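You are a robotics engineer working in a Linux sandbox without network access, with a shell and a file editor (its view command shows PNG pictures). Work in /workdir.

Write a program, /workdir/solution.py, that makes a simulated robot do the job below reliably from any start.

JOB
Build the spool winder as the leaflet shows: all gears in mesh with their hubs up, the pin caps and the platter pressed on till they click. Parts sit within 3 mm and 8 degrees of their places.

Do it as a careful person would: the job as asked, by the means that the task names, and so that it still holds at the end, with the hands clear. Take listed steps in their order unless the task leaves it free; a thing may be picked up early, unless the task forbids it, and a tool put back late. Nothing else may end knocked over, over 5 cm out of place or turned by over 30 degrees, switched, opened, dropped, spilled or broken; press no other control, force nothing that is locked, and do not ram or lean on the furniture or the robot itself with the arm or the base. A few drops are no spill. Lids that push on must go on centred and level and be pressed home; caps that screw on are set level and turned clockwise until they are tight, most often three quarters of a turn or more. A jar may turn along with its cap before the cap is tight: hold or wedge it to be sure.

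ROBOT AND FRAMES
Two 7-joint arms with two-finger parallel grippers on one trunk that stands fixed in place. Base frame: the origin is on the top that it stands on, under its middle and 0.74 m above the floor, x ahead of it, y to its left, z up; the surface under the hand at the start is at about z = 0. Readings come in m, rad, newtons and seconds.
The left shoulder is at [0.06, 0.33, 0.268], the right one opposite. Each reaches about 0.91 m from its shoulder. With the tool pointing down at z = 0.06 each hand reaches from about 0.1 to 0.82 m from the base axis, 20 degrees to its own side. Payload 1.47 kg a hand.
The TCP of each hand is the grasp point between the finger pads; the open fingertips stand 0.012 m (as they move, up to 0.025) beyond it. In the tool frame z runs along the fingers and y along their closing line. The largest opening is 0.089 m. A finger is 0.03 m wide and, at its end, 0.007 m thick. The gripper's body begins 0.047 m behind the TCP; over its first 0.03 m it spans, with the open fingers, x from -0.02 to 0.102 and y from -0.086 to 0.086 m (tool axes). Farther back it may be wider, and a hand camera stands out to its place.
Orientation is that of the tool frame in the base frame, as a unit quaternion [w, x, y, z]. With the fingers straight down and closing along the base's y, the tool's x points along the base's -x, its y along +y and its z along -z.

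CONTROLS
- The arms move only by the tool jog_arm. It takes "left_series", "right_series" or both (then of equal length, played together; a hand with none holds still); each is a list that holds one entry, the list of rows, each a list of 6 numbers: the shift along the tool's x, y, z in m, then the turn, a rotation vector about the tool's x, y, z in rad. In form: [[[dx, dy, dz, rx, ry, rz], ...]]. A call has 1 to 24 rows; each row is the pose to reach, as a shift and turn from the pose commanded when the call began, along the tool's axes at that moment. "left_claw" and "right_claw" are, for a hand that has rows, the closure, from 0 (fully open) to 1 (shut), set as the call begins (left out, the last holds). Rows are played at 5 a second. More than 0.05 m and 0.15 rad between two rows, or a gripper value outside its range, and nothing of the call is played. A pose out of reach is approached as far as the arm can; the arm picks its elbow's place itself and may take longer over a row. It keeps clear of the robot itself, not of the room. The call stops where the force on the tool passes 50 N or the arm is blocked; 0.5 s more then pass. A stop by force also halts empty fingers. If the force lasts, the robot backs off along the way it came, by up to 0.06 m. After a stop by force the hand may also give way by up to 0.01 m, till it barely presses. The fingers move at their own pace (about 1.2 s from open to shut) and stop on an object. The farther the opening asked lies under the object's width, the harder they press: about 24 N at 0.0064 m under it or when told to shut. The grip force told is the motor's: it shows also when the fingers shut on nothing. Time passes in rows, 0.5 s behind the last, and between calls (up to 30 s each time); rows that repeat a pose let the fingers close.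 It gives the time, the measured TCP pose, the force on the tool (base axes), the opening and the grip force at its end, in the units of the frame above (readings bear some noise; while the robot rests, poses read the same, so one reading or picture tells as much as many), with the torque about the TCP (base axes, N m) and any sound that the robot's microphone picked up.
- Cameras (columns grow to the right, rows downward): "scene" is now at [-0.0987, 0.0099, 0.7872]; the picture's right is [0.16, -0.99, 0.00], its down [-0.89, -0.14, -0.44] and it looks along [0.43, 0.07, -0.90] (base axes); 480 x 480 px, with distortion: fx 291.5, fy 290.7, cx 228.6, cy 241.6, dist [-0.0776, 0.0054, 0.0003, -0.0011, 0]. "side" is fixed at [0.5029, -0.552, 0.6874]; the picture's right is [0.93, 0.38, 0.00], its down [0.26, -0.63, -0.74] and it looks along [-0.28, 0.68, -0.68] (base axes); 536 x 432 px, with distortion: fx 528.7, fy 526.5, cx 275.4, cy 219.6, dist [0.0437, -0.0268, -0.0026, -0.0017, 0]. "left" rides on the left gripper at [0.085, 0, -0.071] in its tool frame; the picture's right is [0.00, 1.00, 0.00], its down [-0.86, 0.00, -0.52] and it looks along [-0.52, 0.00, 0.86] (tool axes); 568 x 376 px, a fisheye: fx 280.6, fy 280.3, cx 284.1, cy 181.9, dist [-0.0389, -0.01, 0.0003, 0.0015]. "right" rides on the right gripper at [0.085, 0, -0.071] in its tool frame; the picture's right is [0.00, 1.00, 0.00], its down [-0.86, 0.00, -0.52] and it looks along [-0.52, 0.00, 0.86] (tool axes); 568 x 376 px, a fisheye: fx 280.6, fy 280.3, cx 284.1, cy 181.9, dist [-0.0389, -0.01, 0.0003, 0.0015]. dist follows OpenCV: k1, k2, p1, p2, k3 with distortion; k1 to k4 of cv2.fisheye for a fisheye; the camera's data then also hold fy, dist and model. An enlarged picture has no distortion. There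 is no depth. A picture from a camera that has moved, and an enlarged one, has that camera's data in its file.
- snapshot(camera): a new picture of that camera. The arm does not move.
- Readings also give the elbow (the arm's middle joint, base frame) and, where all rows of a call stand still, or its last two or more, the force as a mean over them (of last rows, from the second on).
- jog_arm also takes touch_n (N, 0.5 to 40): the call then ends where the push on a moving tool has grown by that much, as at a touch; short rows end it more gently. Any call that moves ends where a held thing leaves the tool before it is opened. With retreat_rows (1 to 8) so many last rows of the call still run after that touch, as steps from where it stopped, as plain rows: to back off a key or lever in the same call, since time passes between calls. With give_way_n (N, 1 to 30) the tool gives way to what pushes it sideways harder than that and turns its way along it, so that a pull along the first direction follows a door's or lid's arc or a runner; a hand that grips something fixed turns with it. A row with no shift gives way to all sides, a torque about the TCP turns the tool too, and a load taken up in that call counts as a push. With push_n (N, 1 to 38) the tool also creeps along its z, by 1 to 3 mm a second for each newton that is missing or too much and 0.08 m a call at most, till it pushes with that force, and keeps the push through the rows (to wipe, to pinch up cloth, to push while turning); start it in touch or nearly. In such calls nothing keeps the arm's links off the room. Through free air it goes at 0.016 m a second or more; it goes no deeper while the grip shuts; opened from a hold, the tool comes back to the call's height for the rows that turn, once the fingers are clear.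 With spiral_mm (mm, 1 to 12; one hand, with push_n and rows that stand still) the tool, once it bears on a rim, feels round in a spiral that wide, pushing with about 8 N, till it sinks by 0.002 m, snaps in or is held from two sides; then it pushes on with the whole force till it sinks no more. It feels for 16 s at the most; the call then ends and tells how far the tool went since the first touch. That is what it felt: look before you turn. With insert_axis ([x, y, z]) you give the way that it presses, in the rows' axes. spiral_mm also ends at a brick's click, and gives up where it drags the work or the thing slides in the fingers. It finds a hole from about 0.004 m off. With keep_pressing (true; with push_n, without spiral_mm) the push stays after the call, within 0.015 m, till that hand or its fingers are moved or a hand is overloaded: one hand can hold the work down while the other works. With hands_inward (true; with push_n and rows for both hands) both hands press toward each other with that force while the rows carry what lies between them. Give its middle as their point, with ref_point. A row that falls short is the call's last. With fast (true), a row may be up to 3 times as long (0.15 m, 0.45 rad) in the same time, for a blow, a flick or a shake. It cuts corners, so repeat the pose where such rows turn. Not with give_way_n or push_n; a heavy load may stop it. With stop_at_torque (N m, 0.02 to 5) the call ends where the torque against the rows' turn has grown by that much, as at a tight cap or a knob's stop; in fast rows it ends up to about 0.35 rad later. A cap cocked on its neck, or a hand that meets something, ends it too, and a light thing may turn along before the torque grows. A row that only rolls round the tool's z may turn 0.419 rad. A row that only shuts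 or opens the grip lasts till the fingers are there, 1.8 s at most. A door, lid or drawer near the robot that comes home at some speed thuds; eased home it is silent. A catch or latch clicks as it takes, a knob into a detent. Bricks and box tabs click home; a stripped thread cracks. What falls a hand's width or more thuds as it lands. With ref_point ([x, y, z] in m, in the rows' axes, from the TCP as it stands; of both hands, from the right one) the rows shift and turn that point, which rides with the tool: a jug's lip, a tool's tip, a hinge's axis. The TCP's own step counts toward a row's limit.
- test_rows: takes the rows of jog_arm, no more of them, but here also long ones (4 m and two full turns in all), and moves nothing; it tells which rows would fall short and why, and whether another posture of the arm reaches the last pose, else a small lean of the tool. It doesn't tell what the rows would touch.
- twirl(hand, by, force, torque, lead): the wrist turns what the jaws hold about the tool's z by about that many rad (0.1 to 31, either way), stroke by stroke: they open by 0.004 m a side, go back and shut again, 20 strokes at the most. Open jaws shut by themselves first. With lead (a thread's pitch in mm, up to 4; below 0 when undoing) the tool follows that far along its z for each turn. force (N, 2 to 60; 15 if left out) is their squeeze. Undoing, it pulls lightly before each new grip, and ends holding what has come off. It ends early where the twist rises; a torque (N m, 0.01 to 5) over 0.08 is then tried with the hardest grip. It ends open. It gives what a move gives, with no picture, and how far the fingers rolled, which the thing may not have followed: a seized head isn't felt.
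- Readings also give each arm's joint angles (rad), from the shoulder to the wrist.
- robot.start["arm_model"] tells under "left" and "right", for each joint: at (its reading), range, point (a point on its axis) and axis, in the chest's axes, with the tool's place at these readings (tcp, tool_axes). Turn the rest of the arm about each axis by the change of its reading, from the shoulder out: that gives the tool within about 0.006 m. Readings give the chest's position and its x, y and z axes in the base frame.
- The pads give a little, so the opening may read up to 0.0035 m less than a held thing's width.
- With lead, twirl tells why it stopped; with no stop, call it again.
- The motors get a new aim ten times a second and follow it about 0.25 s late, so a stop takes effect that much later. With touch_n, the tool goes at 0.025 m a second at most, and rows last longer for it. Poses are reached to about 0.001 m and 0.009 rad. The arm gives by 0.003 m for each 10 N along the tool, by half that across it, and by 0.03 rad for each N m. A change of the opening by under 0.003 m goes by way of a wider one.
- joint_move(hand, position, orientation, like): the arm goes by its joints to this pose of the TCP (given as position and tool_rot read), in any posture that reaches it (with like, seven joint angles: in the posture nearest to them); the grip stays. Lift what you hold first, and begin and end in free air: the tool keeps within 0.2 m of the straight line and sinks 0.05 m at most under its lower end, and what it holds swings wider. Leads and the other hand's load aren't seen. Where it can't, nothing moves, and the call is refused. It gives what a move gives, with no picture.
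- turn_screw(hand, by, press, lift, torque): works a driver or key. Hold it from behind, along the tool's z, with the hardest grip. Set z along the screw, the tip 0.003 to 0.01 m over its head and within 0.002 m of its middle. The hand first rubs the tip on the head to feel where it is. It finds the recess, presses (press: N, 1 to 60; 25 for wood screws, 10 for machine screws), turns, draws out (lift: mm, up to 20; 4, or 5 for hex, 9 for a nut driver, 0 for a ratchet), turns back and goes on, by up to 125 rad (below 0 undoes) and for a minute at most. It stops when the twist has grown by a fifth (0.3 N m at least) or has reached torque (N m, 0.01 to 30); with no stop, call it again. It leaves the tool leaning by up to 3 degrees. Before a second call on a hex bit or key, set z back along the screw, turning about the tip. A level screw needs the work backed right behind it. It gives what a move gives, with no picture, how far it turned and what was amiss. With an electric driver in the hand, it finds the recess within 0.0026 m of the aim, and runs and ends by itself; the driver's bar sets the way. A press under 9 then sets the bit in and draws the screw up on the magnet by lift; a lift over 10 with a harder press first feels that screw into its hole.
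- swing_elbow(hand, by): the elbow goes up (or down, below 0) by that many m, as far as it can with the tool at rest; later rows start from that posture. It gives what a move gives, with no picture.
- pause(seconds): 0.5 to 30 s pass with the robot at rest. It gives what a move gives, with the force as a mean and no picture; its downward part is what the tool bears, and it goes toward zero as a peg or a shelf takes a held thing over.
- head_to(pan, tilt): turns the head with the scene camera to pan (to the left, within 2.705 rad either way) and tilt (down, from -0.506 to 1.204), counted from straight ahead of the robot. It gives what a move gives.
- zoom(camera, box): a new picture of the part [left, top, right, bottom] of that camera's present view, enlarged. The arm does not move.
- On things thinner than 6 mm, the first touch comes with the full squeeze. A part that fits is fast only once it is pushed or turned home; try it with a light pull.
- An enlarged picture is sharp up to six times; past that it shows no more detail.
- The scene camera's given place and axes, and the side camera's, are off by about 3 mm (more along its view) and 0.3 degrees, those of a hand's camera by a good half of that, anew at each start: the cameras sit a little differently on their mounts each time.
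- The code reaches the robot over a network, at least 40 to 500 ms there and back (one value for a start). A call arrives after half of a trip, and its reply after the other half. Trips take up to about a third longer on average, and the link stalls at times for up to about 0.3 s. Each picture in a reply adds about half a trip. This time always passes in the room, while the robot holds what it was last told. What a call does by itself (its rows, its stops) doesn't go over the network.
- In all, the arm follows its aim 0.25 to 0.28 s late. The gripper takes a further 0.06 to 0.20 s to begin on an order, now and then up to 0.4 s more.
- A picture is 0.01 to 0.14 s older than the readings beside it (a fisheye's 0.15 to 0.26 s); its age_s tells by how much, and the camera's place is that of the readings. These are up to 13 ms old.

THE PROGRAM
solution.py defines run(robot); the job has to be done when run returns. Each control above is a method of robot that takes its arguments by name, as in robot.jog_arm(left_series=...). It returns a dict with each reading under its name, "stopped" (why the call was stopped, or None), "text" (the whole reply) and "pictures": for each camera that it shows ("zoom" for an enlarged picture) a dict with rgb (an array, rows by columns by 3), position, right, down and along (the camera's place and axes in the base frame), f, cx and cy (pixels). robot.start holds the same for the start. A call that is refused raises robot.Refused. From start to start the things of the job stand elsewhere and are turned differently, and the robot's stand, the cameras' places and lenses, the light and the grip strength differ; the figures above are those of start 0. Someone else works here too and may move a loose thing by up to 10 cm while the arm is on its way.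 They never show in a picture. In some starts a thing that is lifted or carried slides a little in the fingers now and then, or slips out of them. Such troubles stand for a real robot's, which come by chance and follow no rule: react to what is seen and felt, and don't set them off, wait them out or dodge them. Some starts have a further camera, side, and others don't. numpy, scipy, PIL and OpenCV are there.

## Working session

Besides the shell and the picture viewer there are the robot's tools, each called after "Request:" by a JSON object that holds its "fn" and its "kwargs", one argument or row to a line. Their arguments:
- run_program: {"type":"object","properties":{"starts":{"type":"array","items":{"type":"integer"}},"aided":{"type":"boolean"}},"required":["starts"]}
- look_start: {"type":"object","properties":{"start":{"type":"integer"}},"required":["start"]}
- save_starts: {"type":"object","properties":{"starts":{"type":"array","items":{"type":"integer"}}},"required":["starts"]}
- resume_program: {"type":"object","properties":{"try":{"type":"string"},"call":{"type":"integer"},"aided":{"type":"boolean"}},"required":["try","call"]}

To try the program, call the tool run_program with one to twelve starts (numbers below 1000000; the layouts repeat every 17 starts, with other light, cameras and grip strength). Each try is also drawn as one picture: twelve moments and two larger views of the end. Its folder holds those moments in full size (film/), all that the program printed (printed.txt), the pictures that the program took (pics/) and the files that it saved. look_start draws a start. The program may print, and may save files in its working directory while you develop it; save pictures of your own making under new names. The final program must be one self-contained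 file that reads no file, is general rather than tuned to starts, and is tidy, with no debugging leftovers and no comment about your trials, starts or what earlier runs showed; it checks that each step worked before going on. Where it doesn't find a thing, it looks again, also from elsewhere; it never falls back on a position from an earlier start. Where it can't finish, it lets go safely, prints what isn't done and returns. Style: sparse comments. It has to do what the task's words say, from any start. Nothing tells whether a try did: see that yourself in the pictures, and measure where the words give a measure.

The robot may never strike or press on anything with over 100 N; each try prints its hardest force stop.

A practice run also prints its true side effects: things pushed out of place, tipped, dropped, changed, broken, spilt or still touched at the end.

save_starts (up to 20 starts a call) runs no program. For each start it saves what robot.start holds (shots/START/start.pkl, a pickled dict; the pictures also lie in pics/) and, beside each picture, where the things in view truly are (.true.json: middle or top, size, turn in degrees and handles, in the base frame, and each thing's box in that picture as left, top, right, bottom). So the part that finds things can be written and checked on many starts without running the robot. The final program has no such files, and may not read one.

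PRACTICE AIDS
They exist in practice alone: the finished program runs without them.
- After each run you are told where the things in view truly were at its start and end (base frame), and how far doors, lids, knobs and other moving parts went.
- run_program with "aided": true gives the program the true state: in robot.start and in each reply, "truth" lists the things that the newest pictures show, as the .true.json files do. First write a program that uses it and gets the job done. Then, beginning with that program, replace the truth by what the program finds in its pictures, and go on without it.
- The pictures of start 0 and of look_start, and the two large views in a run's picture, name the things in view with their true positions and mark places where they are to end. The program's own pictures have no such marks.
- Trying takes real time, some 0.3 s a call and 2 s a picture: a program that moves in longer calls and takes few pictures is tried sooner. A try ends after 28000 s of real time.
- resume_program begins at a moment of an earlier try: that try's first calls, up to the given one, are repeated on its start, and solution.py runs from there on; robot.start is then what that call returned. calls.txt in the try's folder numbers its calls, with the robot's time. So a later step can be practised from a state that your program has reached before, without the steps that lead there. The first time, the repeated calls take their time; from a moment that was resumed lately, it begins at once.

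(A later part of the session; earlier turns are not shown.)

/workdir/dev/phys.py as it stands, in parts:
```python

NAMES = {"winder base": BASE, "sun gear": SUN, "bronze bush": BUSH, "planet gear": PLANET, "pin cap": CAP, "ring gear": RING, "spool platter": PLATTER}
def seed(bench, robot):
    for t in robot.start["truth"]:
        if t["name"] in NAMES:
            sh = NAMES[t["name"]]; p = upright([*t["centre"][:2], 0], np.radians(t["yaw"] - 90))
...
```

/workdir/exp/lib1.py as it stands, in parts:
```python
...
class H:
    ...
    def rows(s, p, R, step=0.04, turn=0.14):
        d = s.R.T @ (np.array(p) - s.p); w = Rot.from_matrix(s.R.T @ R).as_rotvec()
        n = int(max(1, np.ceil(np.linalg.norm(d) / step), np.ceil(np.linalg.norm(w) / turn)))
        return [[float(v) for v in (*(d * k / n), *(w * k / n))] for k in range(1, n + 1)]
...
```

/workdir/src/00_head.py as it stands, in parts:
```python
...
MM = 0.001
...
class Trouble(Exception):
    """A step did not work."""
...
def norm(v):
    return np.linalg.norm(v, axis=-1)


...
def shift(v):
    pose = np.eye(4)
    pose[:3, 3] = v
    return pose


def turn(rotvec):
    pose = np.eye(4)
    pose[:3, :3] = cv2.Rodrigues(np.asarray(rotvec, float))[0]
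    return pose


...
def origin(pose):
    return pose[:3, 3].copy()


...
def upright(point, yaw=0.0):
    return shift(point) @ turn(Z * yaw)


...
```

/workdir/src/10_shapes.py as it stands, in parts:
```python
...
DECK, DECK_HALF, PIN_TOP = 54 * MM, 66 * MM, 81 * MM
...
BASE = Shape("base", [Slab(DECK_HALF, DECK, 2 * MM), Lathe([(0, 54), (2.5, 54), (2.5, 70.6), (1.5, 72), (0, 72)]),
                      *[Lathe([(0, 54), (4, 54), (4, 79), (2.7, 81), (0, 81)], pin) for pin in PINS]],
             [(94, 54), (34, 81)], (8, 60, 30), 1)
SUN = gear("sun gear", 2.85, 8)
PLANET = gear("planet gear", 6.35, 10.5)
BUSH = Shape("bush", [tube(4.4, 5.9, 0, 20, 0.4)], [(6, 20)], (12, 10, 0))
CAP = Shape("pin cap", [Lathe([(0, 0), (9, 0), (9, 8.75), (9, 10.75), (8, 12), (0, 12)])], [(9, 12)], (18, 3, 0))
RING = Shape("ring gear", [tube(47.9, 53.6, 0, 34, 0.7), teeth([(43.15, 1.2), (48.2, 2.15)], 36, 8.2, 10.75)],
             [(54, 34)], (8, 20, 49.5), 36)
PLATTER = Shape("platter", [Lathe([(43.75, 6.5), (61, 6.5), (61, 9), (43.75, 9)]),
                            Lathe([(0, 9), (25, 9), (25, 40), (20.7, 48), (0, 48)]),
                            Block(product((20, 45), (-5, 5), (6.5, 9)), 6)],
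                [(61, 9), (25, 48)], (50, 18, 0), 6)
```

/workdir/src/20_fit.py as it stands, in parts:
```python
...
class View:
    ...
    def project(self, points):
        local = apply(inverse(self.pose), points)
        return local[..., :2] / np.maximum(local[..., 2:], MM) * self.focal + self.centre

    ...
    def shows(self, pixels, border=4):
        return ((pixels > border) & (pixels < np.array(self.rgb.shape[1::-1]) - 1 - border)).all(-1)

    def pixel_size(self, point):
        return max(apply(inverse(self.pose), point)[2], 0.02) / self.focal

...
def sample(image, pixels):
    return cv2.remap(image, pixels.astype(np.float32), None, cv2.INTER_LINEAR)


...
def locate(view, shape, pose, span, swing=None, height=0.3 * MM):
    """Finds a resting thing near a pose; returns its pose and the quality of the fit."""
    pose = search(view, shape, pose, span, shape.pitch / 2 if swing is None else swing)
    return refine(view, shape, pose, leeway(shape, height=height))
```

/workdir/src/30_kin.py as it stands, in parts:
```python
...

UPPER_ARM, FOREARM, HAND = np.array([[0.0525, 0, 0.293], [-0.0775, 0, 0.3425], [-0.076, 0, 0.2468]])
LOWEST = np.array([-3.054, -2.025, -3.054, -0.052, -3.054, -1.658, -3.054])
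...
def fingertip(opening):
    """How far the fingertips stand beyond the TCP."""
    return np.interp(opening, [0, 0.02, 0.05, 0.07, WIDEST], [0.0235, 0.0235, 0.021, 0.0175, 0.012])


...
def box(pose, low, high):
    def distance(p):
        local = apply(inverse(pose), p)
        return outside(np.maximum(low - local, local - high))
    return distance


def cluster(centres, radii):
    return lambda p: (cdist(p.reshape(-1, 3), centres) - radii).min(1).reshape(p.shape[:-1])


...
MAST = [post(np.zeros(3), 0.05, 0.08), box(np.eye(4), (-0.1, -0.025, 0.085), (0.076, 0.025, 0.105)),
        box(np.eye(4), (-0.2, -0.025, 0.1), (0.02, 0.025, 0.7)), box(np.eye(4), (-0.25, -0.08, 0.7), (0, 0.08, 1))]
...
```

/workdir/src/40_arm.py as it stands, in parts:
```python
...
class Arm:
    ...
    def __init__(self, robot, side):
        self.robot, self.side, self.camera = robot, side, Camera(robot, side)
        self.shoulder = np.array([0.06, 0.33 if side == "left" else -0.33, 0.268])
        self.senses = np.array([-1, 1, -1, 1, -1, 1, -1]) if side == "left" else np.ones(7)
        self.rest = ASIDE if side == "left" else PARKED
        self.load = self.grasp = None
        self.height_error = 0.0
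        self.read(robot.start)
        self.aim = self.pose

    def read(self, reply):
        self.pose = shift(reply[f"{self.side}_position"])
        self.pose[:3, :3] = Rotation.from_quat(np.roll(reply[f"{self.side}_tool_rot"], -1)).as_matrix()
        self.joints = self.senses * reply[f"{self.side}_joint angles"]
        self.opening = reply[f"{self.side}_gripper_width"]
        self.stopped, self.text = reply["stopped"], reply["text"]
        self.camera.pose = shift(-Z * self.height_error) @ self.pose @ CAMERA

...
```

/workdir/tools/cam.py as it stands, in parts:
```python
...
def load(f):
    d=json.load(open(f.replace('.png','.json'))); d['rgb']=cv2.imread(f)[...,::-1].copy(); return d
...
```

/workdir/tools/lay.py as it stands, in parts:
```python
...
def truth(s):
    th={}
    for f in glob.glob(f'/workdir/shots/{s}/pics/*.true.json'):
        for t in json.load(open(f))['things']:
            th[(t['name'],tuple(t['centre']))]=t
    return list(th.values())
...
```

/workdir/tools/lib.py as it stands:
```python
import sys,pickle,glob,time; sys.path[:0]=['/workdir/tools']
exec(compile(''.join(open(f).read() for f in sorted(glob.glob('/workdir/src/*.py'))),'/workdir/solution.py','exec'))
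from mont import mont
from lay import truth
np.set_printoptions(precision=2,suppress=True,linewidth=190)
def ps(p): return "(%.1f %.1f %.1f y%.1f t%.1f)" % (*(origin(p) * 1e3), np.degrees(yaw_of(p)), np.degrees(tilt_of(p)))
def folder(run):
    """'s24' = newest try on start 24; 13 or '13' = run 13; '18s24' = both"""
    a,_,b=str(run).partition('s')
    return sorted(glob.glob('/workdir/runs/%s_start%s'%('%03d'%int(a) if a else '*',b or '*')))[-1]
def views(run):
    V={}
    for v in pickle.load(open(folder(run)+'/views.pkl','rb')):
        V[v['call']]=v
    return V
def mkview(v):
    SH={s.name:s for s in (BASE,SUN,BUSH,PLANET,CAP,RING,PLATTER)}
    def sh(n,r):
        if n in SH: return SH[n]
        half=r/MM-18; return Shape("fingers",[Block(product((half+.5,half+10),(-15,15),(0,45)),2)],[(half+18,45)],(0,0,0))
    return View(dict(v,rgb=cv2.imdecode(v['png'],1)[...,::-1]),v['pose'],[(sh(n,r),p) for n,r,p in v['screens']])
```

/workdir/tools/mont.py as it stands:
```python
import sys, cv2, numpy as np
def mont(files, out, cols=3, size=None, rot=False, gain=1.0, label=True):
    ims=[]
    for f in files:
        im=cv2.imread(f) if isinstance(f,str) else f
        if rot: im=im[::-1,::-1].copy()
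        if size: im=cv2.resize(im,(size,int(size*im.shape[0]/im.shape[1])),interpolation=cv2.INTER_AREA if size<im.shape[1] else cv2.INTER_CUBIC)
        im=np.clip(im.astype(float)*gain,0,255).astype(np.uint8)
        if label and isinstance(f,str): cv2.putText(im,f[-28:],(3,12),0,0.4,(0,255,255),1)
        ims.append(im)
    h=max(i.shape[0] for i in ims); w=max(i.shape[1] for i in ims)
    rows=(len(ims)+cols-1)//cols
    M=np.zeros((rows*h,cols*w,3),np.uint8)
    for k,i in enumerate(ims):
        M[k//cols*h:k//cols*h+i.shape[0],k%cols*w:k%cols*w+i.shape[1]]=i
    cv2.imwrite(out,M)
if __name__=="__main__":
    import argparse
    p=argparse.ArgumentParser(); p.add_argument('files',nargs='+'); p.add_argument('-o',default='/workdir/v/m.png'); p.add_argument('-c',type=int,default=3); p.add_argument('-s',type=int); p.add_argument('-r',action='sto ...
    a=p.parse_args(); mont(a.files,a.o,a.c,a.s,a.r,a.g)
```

View /workdir/v/m.png

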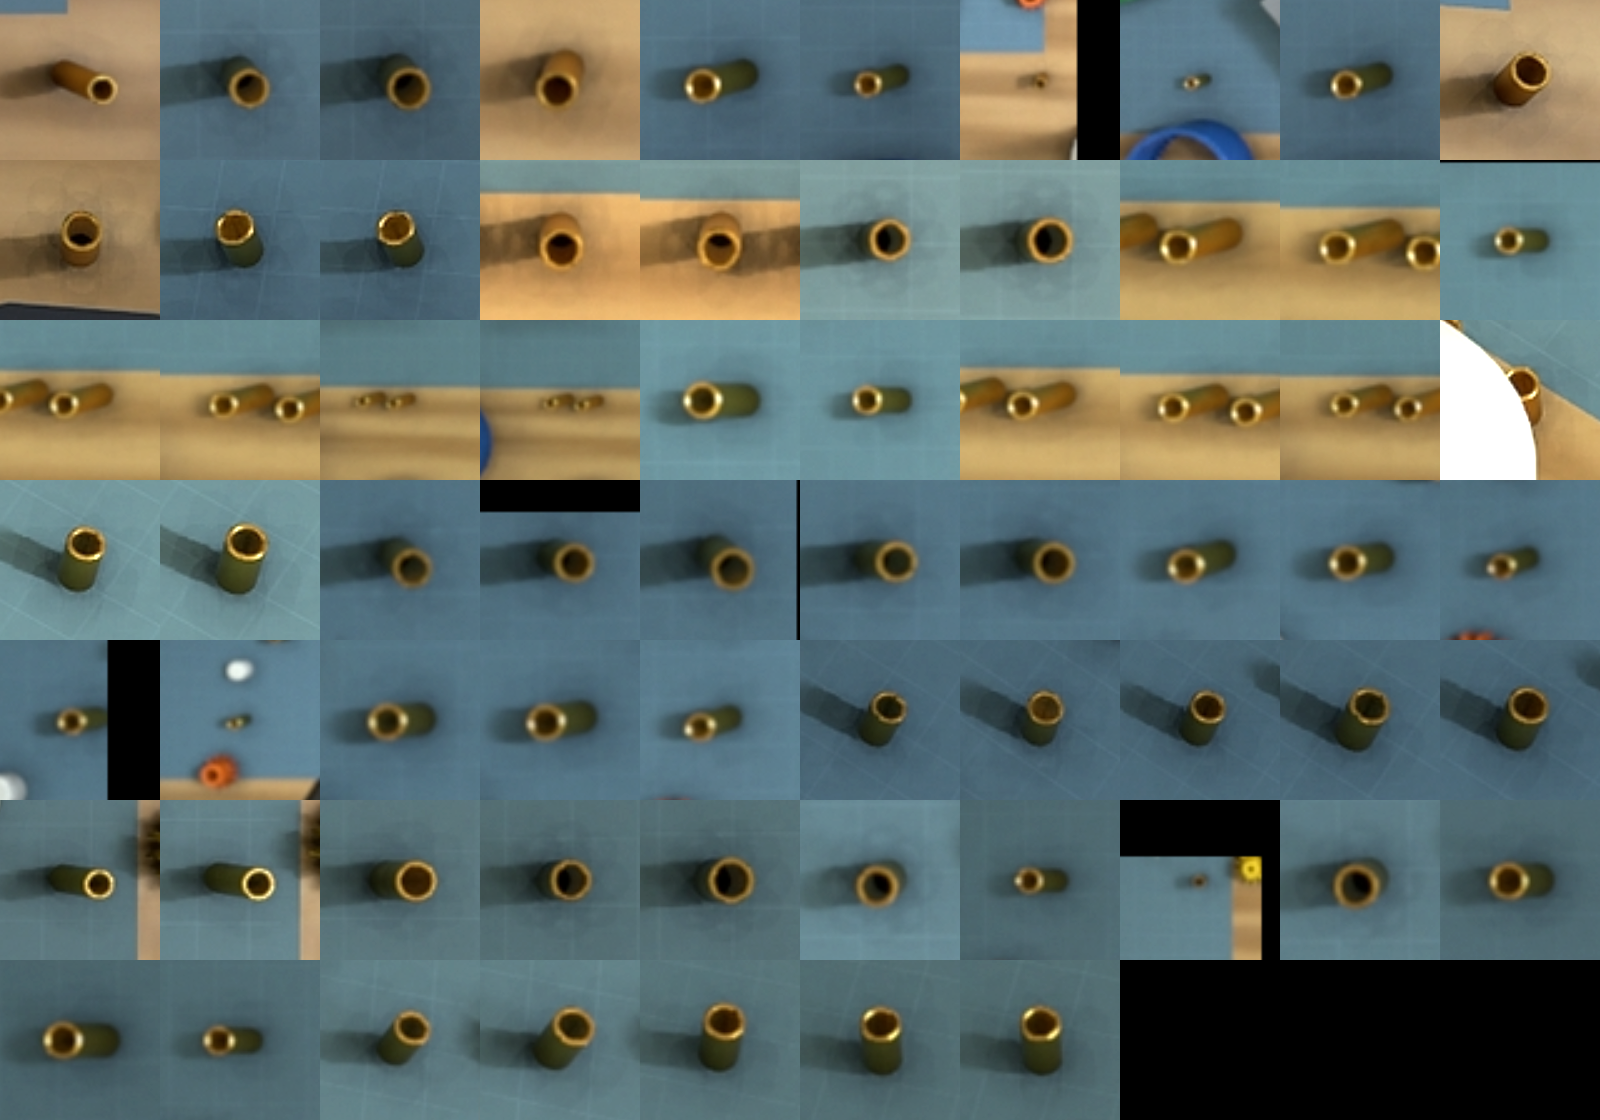

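```bash
cd /workdir && cat > src/45_find.py <<'E'
# ---------------------------------------------------------------- finding things

PAINT = {SUN: (41, 65, 0.6, 1), PLANET: (5, 28, 0.65, 1), RING: (208, 235, 0.55, 1), PLATTER: (105, 160, 0.4, 1),
         BUSH: (15, 120, 0.3, 1), CAP: (0, 360, 0, 0.3)}  # ranges of hue and saturation


def top_view(view, middle, radius, cell):
    """The points of a level square, with x along the rows, and the colours that the picture has there."""
    steps = np.arange(-radius, radius, cell)
    points = middle + steps[:, None, None] * X + steps[:, None] * Y
    return points, cv2.blur(sample(view.rgb, view.project(points)), (3, 3))


def warmth(rgb):
    return np.log((rgb[..., 0] + 1.0) / (rgb[..., 2] + 1.0))


def painted(shape, rgb):
    """Masks of where a top view may show a shape; grey has two, for a cold and for a warm light."""
    hue, saturation, value = cv2.split(cv2.cvtColor(rgb.astype(np.float32), cv2.COLOR_RGB2HSV))
    if shape is BASE:
        return [(abs(warmth(rgb) - cast) < 0.17) & (saturation < 0.3) & (value > 20) for cast in (-0.07, 0.13)]
    low, high, pale, deep = PAINT[shape]
    mask = (low <= hue) & (hue <= high) & (pale <= saturation) & (saturation <= deep) & (value > 10)
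    if shape in (BUSH, CAP):
        mask &= norm(np.log((rgb + 5.0) / (cv2.medianBlur(rgb, 45) + 5.0))) > 0.35
    return [mask]


def spots(view, shape, middle, radius):
    """Places on a level where there is a patch of a shape's colour and size, the likeliest first."""
    cell = MM if shape.radius < 0.03 else 3 * MM
    lift, size = (Z * DECK, 1.15 * DECK_HALF) if shape is BASE else (shape.middle, shape.reach)
    points, rgb = top_view(view, middle + lift, radius, cell)
    steps = np.arange(-int(1.4 * size / cell), int(1.4 * size / cell) + 1) * cell / size
    inner, outer = (np.hypot(steps[:, None], steps) < r for r in (1, 1.4))
    kernel = (2.0 * inner - outer) / inner.sum()
    score = np.max([cv2.filter2D(mask.astype(np.float32), -1, kernel) for mask in painted(shape, rgb)], 0)
    while score.max() > 0.12:
        point = points.reshape(-1, 3)[score.argmax()]
        score[norm(points - point) < 1.5 * size] = 0
        if view.shows(view.project(point), 0.7 * size / view.pixel_size(point)):
            yield point - lift


def patches(mask, points, least):
    """The points of each connected patch of a mask that has some cells at least, the largest first."""
    count, labels = cv2.connectedComponents(cv2.morphologyEx(mask.astype(np.uint8), cv2.MORPH_OPEN, np.ones((3, 3))))
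    found = [points[labels == k] for k in range(1, count)]
    return sorted((patch for patch in found if len(patch) >= least), key=len, reverse=True)


class Room:
    """What bounds the work: the wall on the left, the leaflets behind the mat and other work on its right."""

    def __init__(self, view):
        points, rgb = top_view(view, AHEAD, 0.62, 2.5 * MM)
        x, y = points[..., 0], points[..., 1]
        blue, brown = np.percentile(warmth(rgb)[(x > 0) & (x < 0.5) & (abs(y - 0.1) < 0.3)], (20, 85))
        tone = (warmth(rgb) - blue) / (brown - blue + 1e-9)
        mats = patches((tone < 0.2) & (y > 0), points, 2000)
        if not mats:
            raise Trouble("the mat was not found")
        whole = min(patches(tone < 0.2, points, 2000), key=lambda mat: norm(mat - mats[0][0]).min())
        (self.near, self.right, _), (self.far, self.left, _) = np.percentile(whole, (0.3, 99.7), axis=0)

        across = np.median(tone[abs(x[:, 0] - self.far + 0.1) < 0.1], 0)
        fall = (across[:-6] - across[6:]) * (y[0, :-6] > self.left)
        self.wall = y[0, 3 + np.argmax(fall > 0.6 * fall.max())] - 5 * MM
        self.obstacles = [wall(self.wall)]

        clutter = (tone < 0.72) & (y < self.wall - 0.02) & (rgb.max(-1) > 0)
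        self.obstacles += map(leaflet, patches(clutter & (abs(x - self.far - 0.07) < 0.063), points, 600))
        beside = (y < self.right - 0.06) & (x > self.near + 0.01) & (x < self.far - 0.01) & (rgb.max(-1) > 0)
        if beside.any():
            odd = norm(np.log((rgb + 5.0) / (np.median(rgb[beside], 0) + 5))) > 0.6
            self.obstacles += [cluster(patch[::7] + Z * 0.025, 0.015) for patch in patches(beside & odd, points, 12)]

    def is_free(self, point):
        """Whether a part of this kit may lie there."""
        fixed = [*self.obstacles, MAST[0], *map(column, SHOULDERS.values())]
        return point[1] > self.right - 0.12 and all(obstacle(point + Z * 0.015) > 5 * MM for obstacle in fixed)


def wall(y):
    return box(np.eye(4), (-1, y, 0), (2, 2, 2))


def leaflet(patch):
    """The obstacle that a sheet makes which stands on the near edge of a patch and leans away."""
    foot = patch[patch[:, 0] < patch[:, 0].min() + 0.045]
    return box(shift(X * foot[:, 0].min()) @ turn(Y * 0.55), (0, foot[:, 1].min(), 0), (0.3, foot[:, 1].max(), 0.33))


E
python3 - <<'E'
s=open('src/30_kin.py').read()
s=s.replace("UPPER_ARM, FOREARM","SHOULDERS = {\"left\": np.array([0.06, 0.33, 0.268]), \"right\": np.array([0.06, -0.33, 0.268])}\nAHEAD = np.array([0.35, 0.2, 0])\nUPPER_ARM, FOREARM",1)
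s=s.replace("[0.0235, 0.0235, 0.021, 0.0175, 0.012]","[0.0245, 0.024, 0.0215, 0.0175, 0.012]")
open('src/30_kin.py','w').write(s)
s=open('src/40_arm.py').read()
s=s.replace('np.array([0.06, 0.33 if side == "left" else -0.33, 0.268])','SHOULDERS[side]')
open('src/40_arm.py','w').write(s)
s=open('tools/lib.py').read()
s+='''NAMES = {"winder base": BASE, "sun gear": SUN, "bronze bush": BUSH, "planet gear": PLANET, "pin cap": CAP, "ring gear": RING, "spool platter": PLATTER}
def true_parts(s):
    return [(NAMES[t['name']],upright([*t['centre'][:2],0],np.radians(t['yaw']-90))@shift(-X*.0045*(t['name']=='winder base'))) for t in truth(s%17) if t['name'] in NAMES]
'''
open('tools/lib.py','w').write(s)
E
cat > /tmp/a.py <<'E'
import sys; sys.path[:0]=['/workdir/tools']
from lib import *
from collections import defaultdict
print([tuple(pickle.load(open(f'/workdir/shots/{s}/start.pkl','rb'))['head pan, tilt']) for s in range(17)])
T=defaultdict(list);F=defaultdict(list);M=defaultdict(int);E=defaultdict(list); t0=time.time(); n=0
for s in (17,18,22,24):
    V=list(views('18s%d'%s).values()); TP=true_parts(s)
    room=Room(mkview(next(v for v in V if v['marks'][0][0]=='scene'))); print(s,np.array([room.near,room.far,room.right,room.left,room.wall])*1e3,len(room.obstacles))
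    for v in V:
        cam,(x,y,r)=v['marks'][0][:2]
        w=mkview(v)
        if r>.2 or w.pixel_size(np.array([x,y,0]))>.0011: continue
        n+=1
        for sh in NAMES.values():
            got=[]
            for p in spots(w,sh,np.array([x,y,0]),r):
                if not room.is_free(p): continue
                pose,q=locate(w,sh,upright(p),.008+sh.radius/6,np.pi/4 if sh is BASE else None)
                d=[(norm(origin(tp)-origin(pose)),t.name,norm(origin(tp)-p)) for t,tp in TP]; d=min(d)
                if d[1]==sh.name and d[0]<.015: T[sh.name].append(q); got.append(origin(pose)); E[sh.name].append(norm(p-origin(pose))*1e3)
                else: F[sh.name].append((round(float(q),2),d[1][:6] if d[0]<.07 else (s,cam,*p[:2].round(2).tolist())))
            for t,tp in TP:
                if t is sh and abs(origin(tp)-(x,y,0)).max()<.15 and not any(norm(g-origin(tp))<.015 for g in got) and locate(w,sh,tp,.012,.03 if sh is BASE else None)[1]>.25: M[sh.name]+=1; print('miss',s,cam,x,y,sh.name,origin(tp))
print((time.time()-t0)/n)
for k in T: print(k,len(T[k]),np.sort(T[k])[:5],'err %.1f'%max(E[k]),'missed',M[k],'false',len(F[k]),sorted(F[k],key=lambda f:-f[0])[:7])
E
python3 /tmp/a.py
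```

```text
[(0.161, 1.115), (0.658, 1.063), (0.312, 1.145), (0.211, 1.009), (0.314, 1.051), (0.649, 1.035), (0.33, 1.096), (0.133, 1.052), (0.576, 1.059), (0.274, 1.059), (0.265, 1.04), (0.335, 1.07), (0.152, 1.107), (0.569, 1.086), (0.449, 1.093), (0.253, 0.972), (0.34, 1.094)]
17 [  92.5  477.5 -237.5  417.5  485. ] 11
miss 17 left 0.45 0.07 base [0.31 0.03 0.  ]
miss 17 scene 0.15 0.07 ring gear [0.13 0.21 0.  ]
18 [227.5 527.5  15.  662.5 732.5] 15
22 [175.  475.  -30.  617.5 685. ] 13
24 [ 177.5  477.5 -232.5  432.5  485. ] 7
1.6624821582472469
sun gear 15 [0.27 0.28 0.31 0.31 0.31] err 7.1 missed 0 false 0 []
bush 49 [0.26 0.3  0.36 0.39 0.39] err 13.0 missed 0 false 961 [(0.55, 'planet'), (0.55, 'planet'), (0.53, 'planet'), (0.53, 'planet'), (0.53, 'planet'), (0.53, 'planet'), (0.53, 'planet')]
planet gear 45 [0.1  0.16 0.27 0.29 0.3 ] err 12.8 missed 0 false 0 []
pin cap 71 [0.05 0.09 0.1  0.11 0.31] err 13.1 missed 0 false 1088 [(0.54, 'sun ge'), (0.5, 'pin ca'), (0.49, 'planet'), (0.48, 'pin ca'), (0.47, 'sun ge'), (0.45, 'planet'), (0.43, 'pin ca')]
ring gear 8 [0.46 0.46 0.49 0.49 0.53] err 9.1 missed 1 false 2 [(0.11, 'ring g'), (0.06, (17, 'right', 0.06, 0.25))]
platter 10 [0.51 0.56 0.57 0.59 0.6 ] err 19.3 missed 0 false 6 [(0.08, 'platte'), (0.07, 'platte'), (0.07, (18, 'left', 0.28, 0.59)), (0.05, 'platte'), (0.05, 'platte'), (0.04, (17, 'left', 0.28, 0.3))]
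base 12 [0.32 0.33 0.36 0.37 0.39] err 16.2 missed 1 false 65 [(0.29, 'sun ge'), (0.29, (18, 'left', 0.47, 0.58)), (0.2, (22, 'left', 0.05, -0.06)), (0.2, (22, 'scene', 0.05, 0.03)), (0.2, 'planet'), (0.19, (18, 'left', 0.28, 0.47)), (0.19, 'planet')]
```

```bash
cd /workdir && python3 - <<'E'
s=open('src/45_find.py').read()
a=s.index('        mats = patches'); b=s.index('        self.obstacles = [wall')
s=s[:a]+'''        rows = np.flatnonzero((tone[:, abs(y[0] - 0.1) < 0.3] < 0.2).mean(1) > 0.4)
        across = np.median(tone[rows[len(rows) // 3:]], 0) if len(rows) else np.zeros(len(y))
        wood = y[0, across > 0.72]
        if not (wood < AHEAD[1]).any() or not (wood > AHEAD[1]).any():
            raise Trouble("the mat was not found")
        self.near, self.far = x[rows[[0, -1]], 0]
        self.right, self.left = wood[wood < AHEAD[1]].max(), wood[wood > AHEAD[1]].min()
        fall = (across[:-6] - across[6:]) * (y[0, :-6] > self.left)
        self.wall = y[0, 3 + np.argmax(fall > 0.6 * fall.max())] - 5 * MM
'''+s[b:]
s=s.replace('''        mask &= norm(np.log((rgb + 5.0) / (cv2.medianBlur(rgb, 45) + 5.0))) > 0.35
''','''        blue = (rgb[..., 2] + 5.0) / (cv2.medianBlur(rgb[..., 2], 45) + 5.0)
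        mask &= blue < 0.7 if shape is BUSH else blue > 1.2
''').replace("score.max() > 0.12","score.max() > (0.3 if shape in (BASE, CAP) else 0.12)")
open('src/45_find.py','w').write(s)
s=open('/tmp/a.py').read()
s=s.replace("if not room.is_free(p): continue","if not room.is_free(p) or any(t.radius>sh.radius and norm(origin(tp)-p)<t.radius*(.7 if t is BASE else 1)+sh.radius for t,tp in TP): continue").replace("print([tuple","#")
s=s.replace("d[1][:6] if d[0]<.07 else (s,cam,*p[:2].round(2).tolist())","d[1][:4] if d[0]<.07 else '',s,cam[0],*p[:2].round(2).tolist()")
open('/tmp/a.py','w').write(s)
E
python3 /tmp/a.py
```

```text
17 [ 175.   477.5 -245.   425.   485. ] 9
miss 17 left 0.45 0.07 base [0.31 0.03 0.  ]
miss 17 scene 0.15 0.07 ring gear [0.13 0.21 0.  ]
18 [227.5 527.5   7.5 672.5 732.5] 15
22 [175.  475.  -37.5 625.  685. ] 13
24 [ 177.5  477.5 -240.   425.   485. ] 7
0.8103479879448213
sun gear 15 [0.27 0.28 0.31 0.31 0.31] err 7.1 missed 0 false 0 []
bush 49 [0.24 0.26 0.3  0.37 0.39] err 12.1 missed 0 false 436 [(0.29, 'bush', 17, 'l', 0.15, -0.22), (0.29, '', 24, 'r', 0.61, 0.38), (0.28, '', 18, 'r', 0.53, 0.17), (0.28, 'pin ', 22, 'l', 0.16, 0.28), (0.28, '', 22, 's', -0.01, 0.34), (0.27, '', 24, 'r', 0.59, 0.36), (0.26, 'pin ', 18, 'l', 0.18, 0.23)]
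planet gear 45 [0.1  0.16 0.27 0.29 0.3 ] err 12.8 missed 0 false 0 []
ring gear 8 [0.46 0.46 0.49 0.49 0.53] err 9.1 missed 1 false 2 [(0.11, 'ring', 24, 'r', 0.27, 0.37), (0.06, '', 17, 'r', 0.06, 0.25)]
pin cap 54 [0.65 0.66 0.66 0.66 0.67] err 6.1 missed 0 false 126 [(0.29, '', 17, 'l', -0.02, -0.35), (0.27, '', 24, 'r', 0.5, -0.0), (0.25, '', 18, 's', -0.01, 0.32), (0.24, '', 24, 'l', -0.01, -0.35), (0.24, '', 24, 's', 0.17, 0.24), (0.23, '', 17, 'l', -0.01, -0.11), (0.23, '', 22, 's', -0.01, 0.32)]
platter 10 [0.51 0.56 0.57 0.59 0.6 ] err 19.3 missed 0 false 6 [(0.08, 'plat', 18, 's', 0.29, 0.57), (0.07, 'plat', 17, 's', 0.29, 0.29), (0.07, '', 18, 'l', 0.28, 0.59), (0.05, 'plat', 17, 'r', 0.35, 0.23), (0.05, 'plat', 24, 'r', 0.38, 0.23), (0.04, '', 17, 'l', 0.28, 0.3)]
base 12 [0.32 0.33 0.36 0.37 0.39] err 16.2 missed 1 false 34 [(0.29, 'sun ', 18, 'l', 0.45, 0.11), (0.29, '', 18, 'l', 0.47, 0.58), (0.2, '', 22, 'l', 0.05, -0.06), (0.19, 'plan', 18, 'l', 0.45, 0.26), (0.19, '', 18, 's', 0.04, 0.59), (0.18, '', 18, 'r', 0.05, 0.03), (0.18, 'plan', 24, 'l', 0.08, -0.06)]
```

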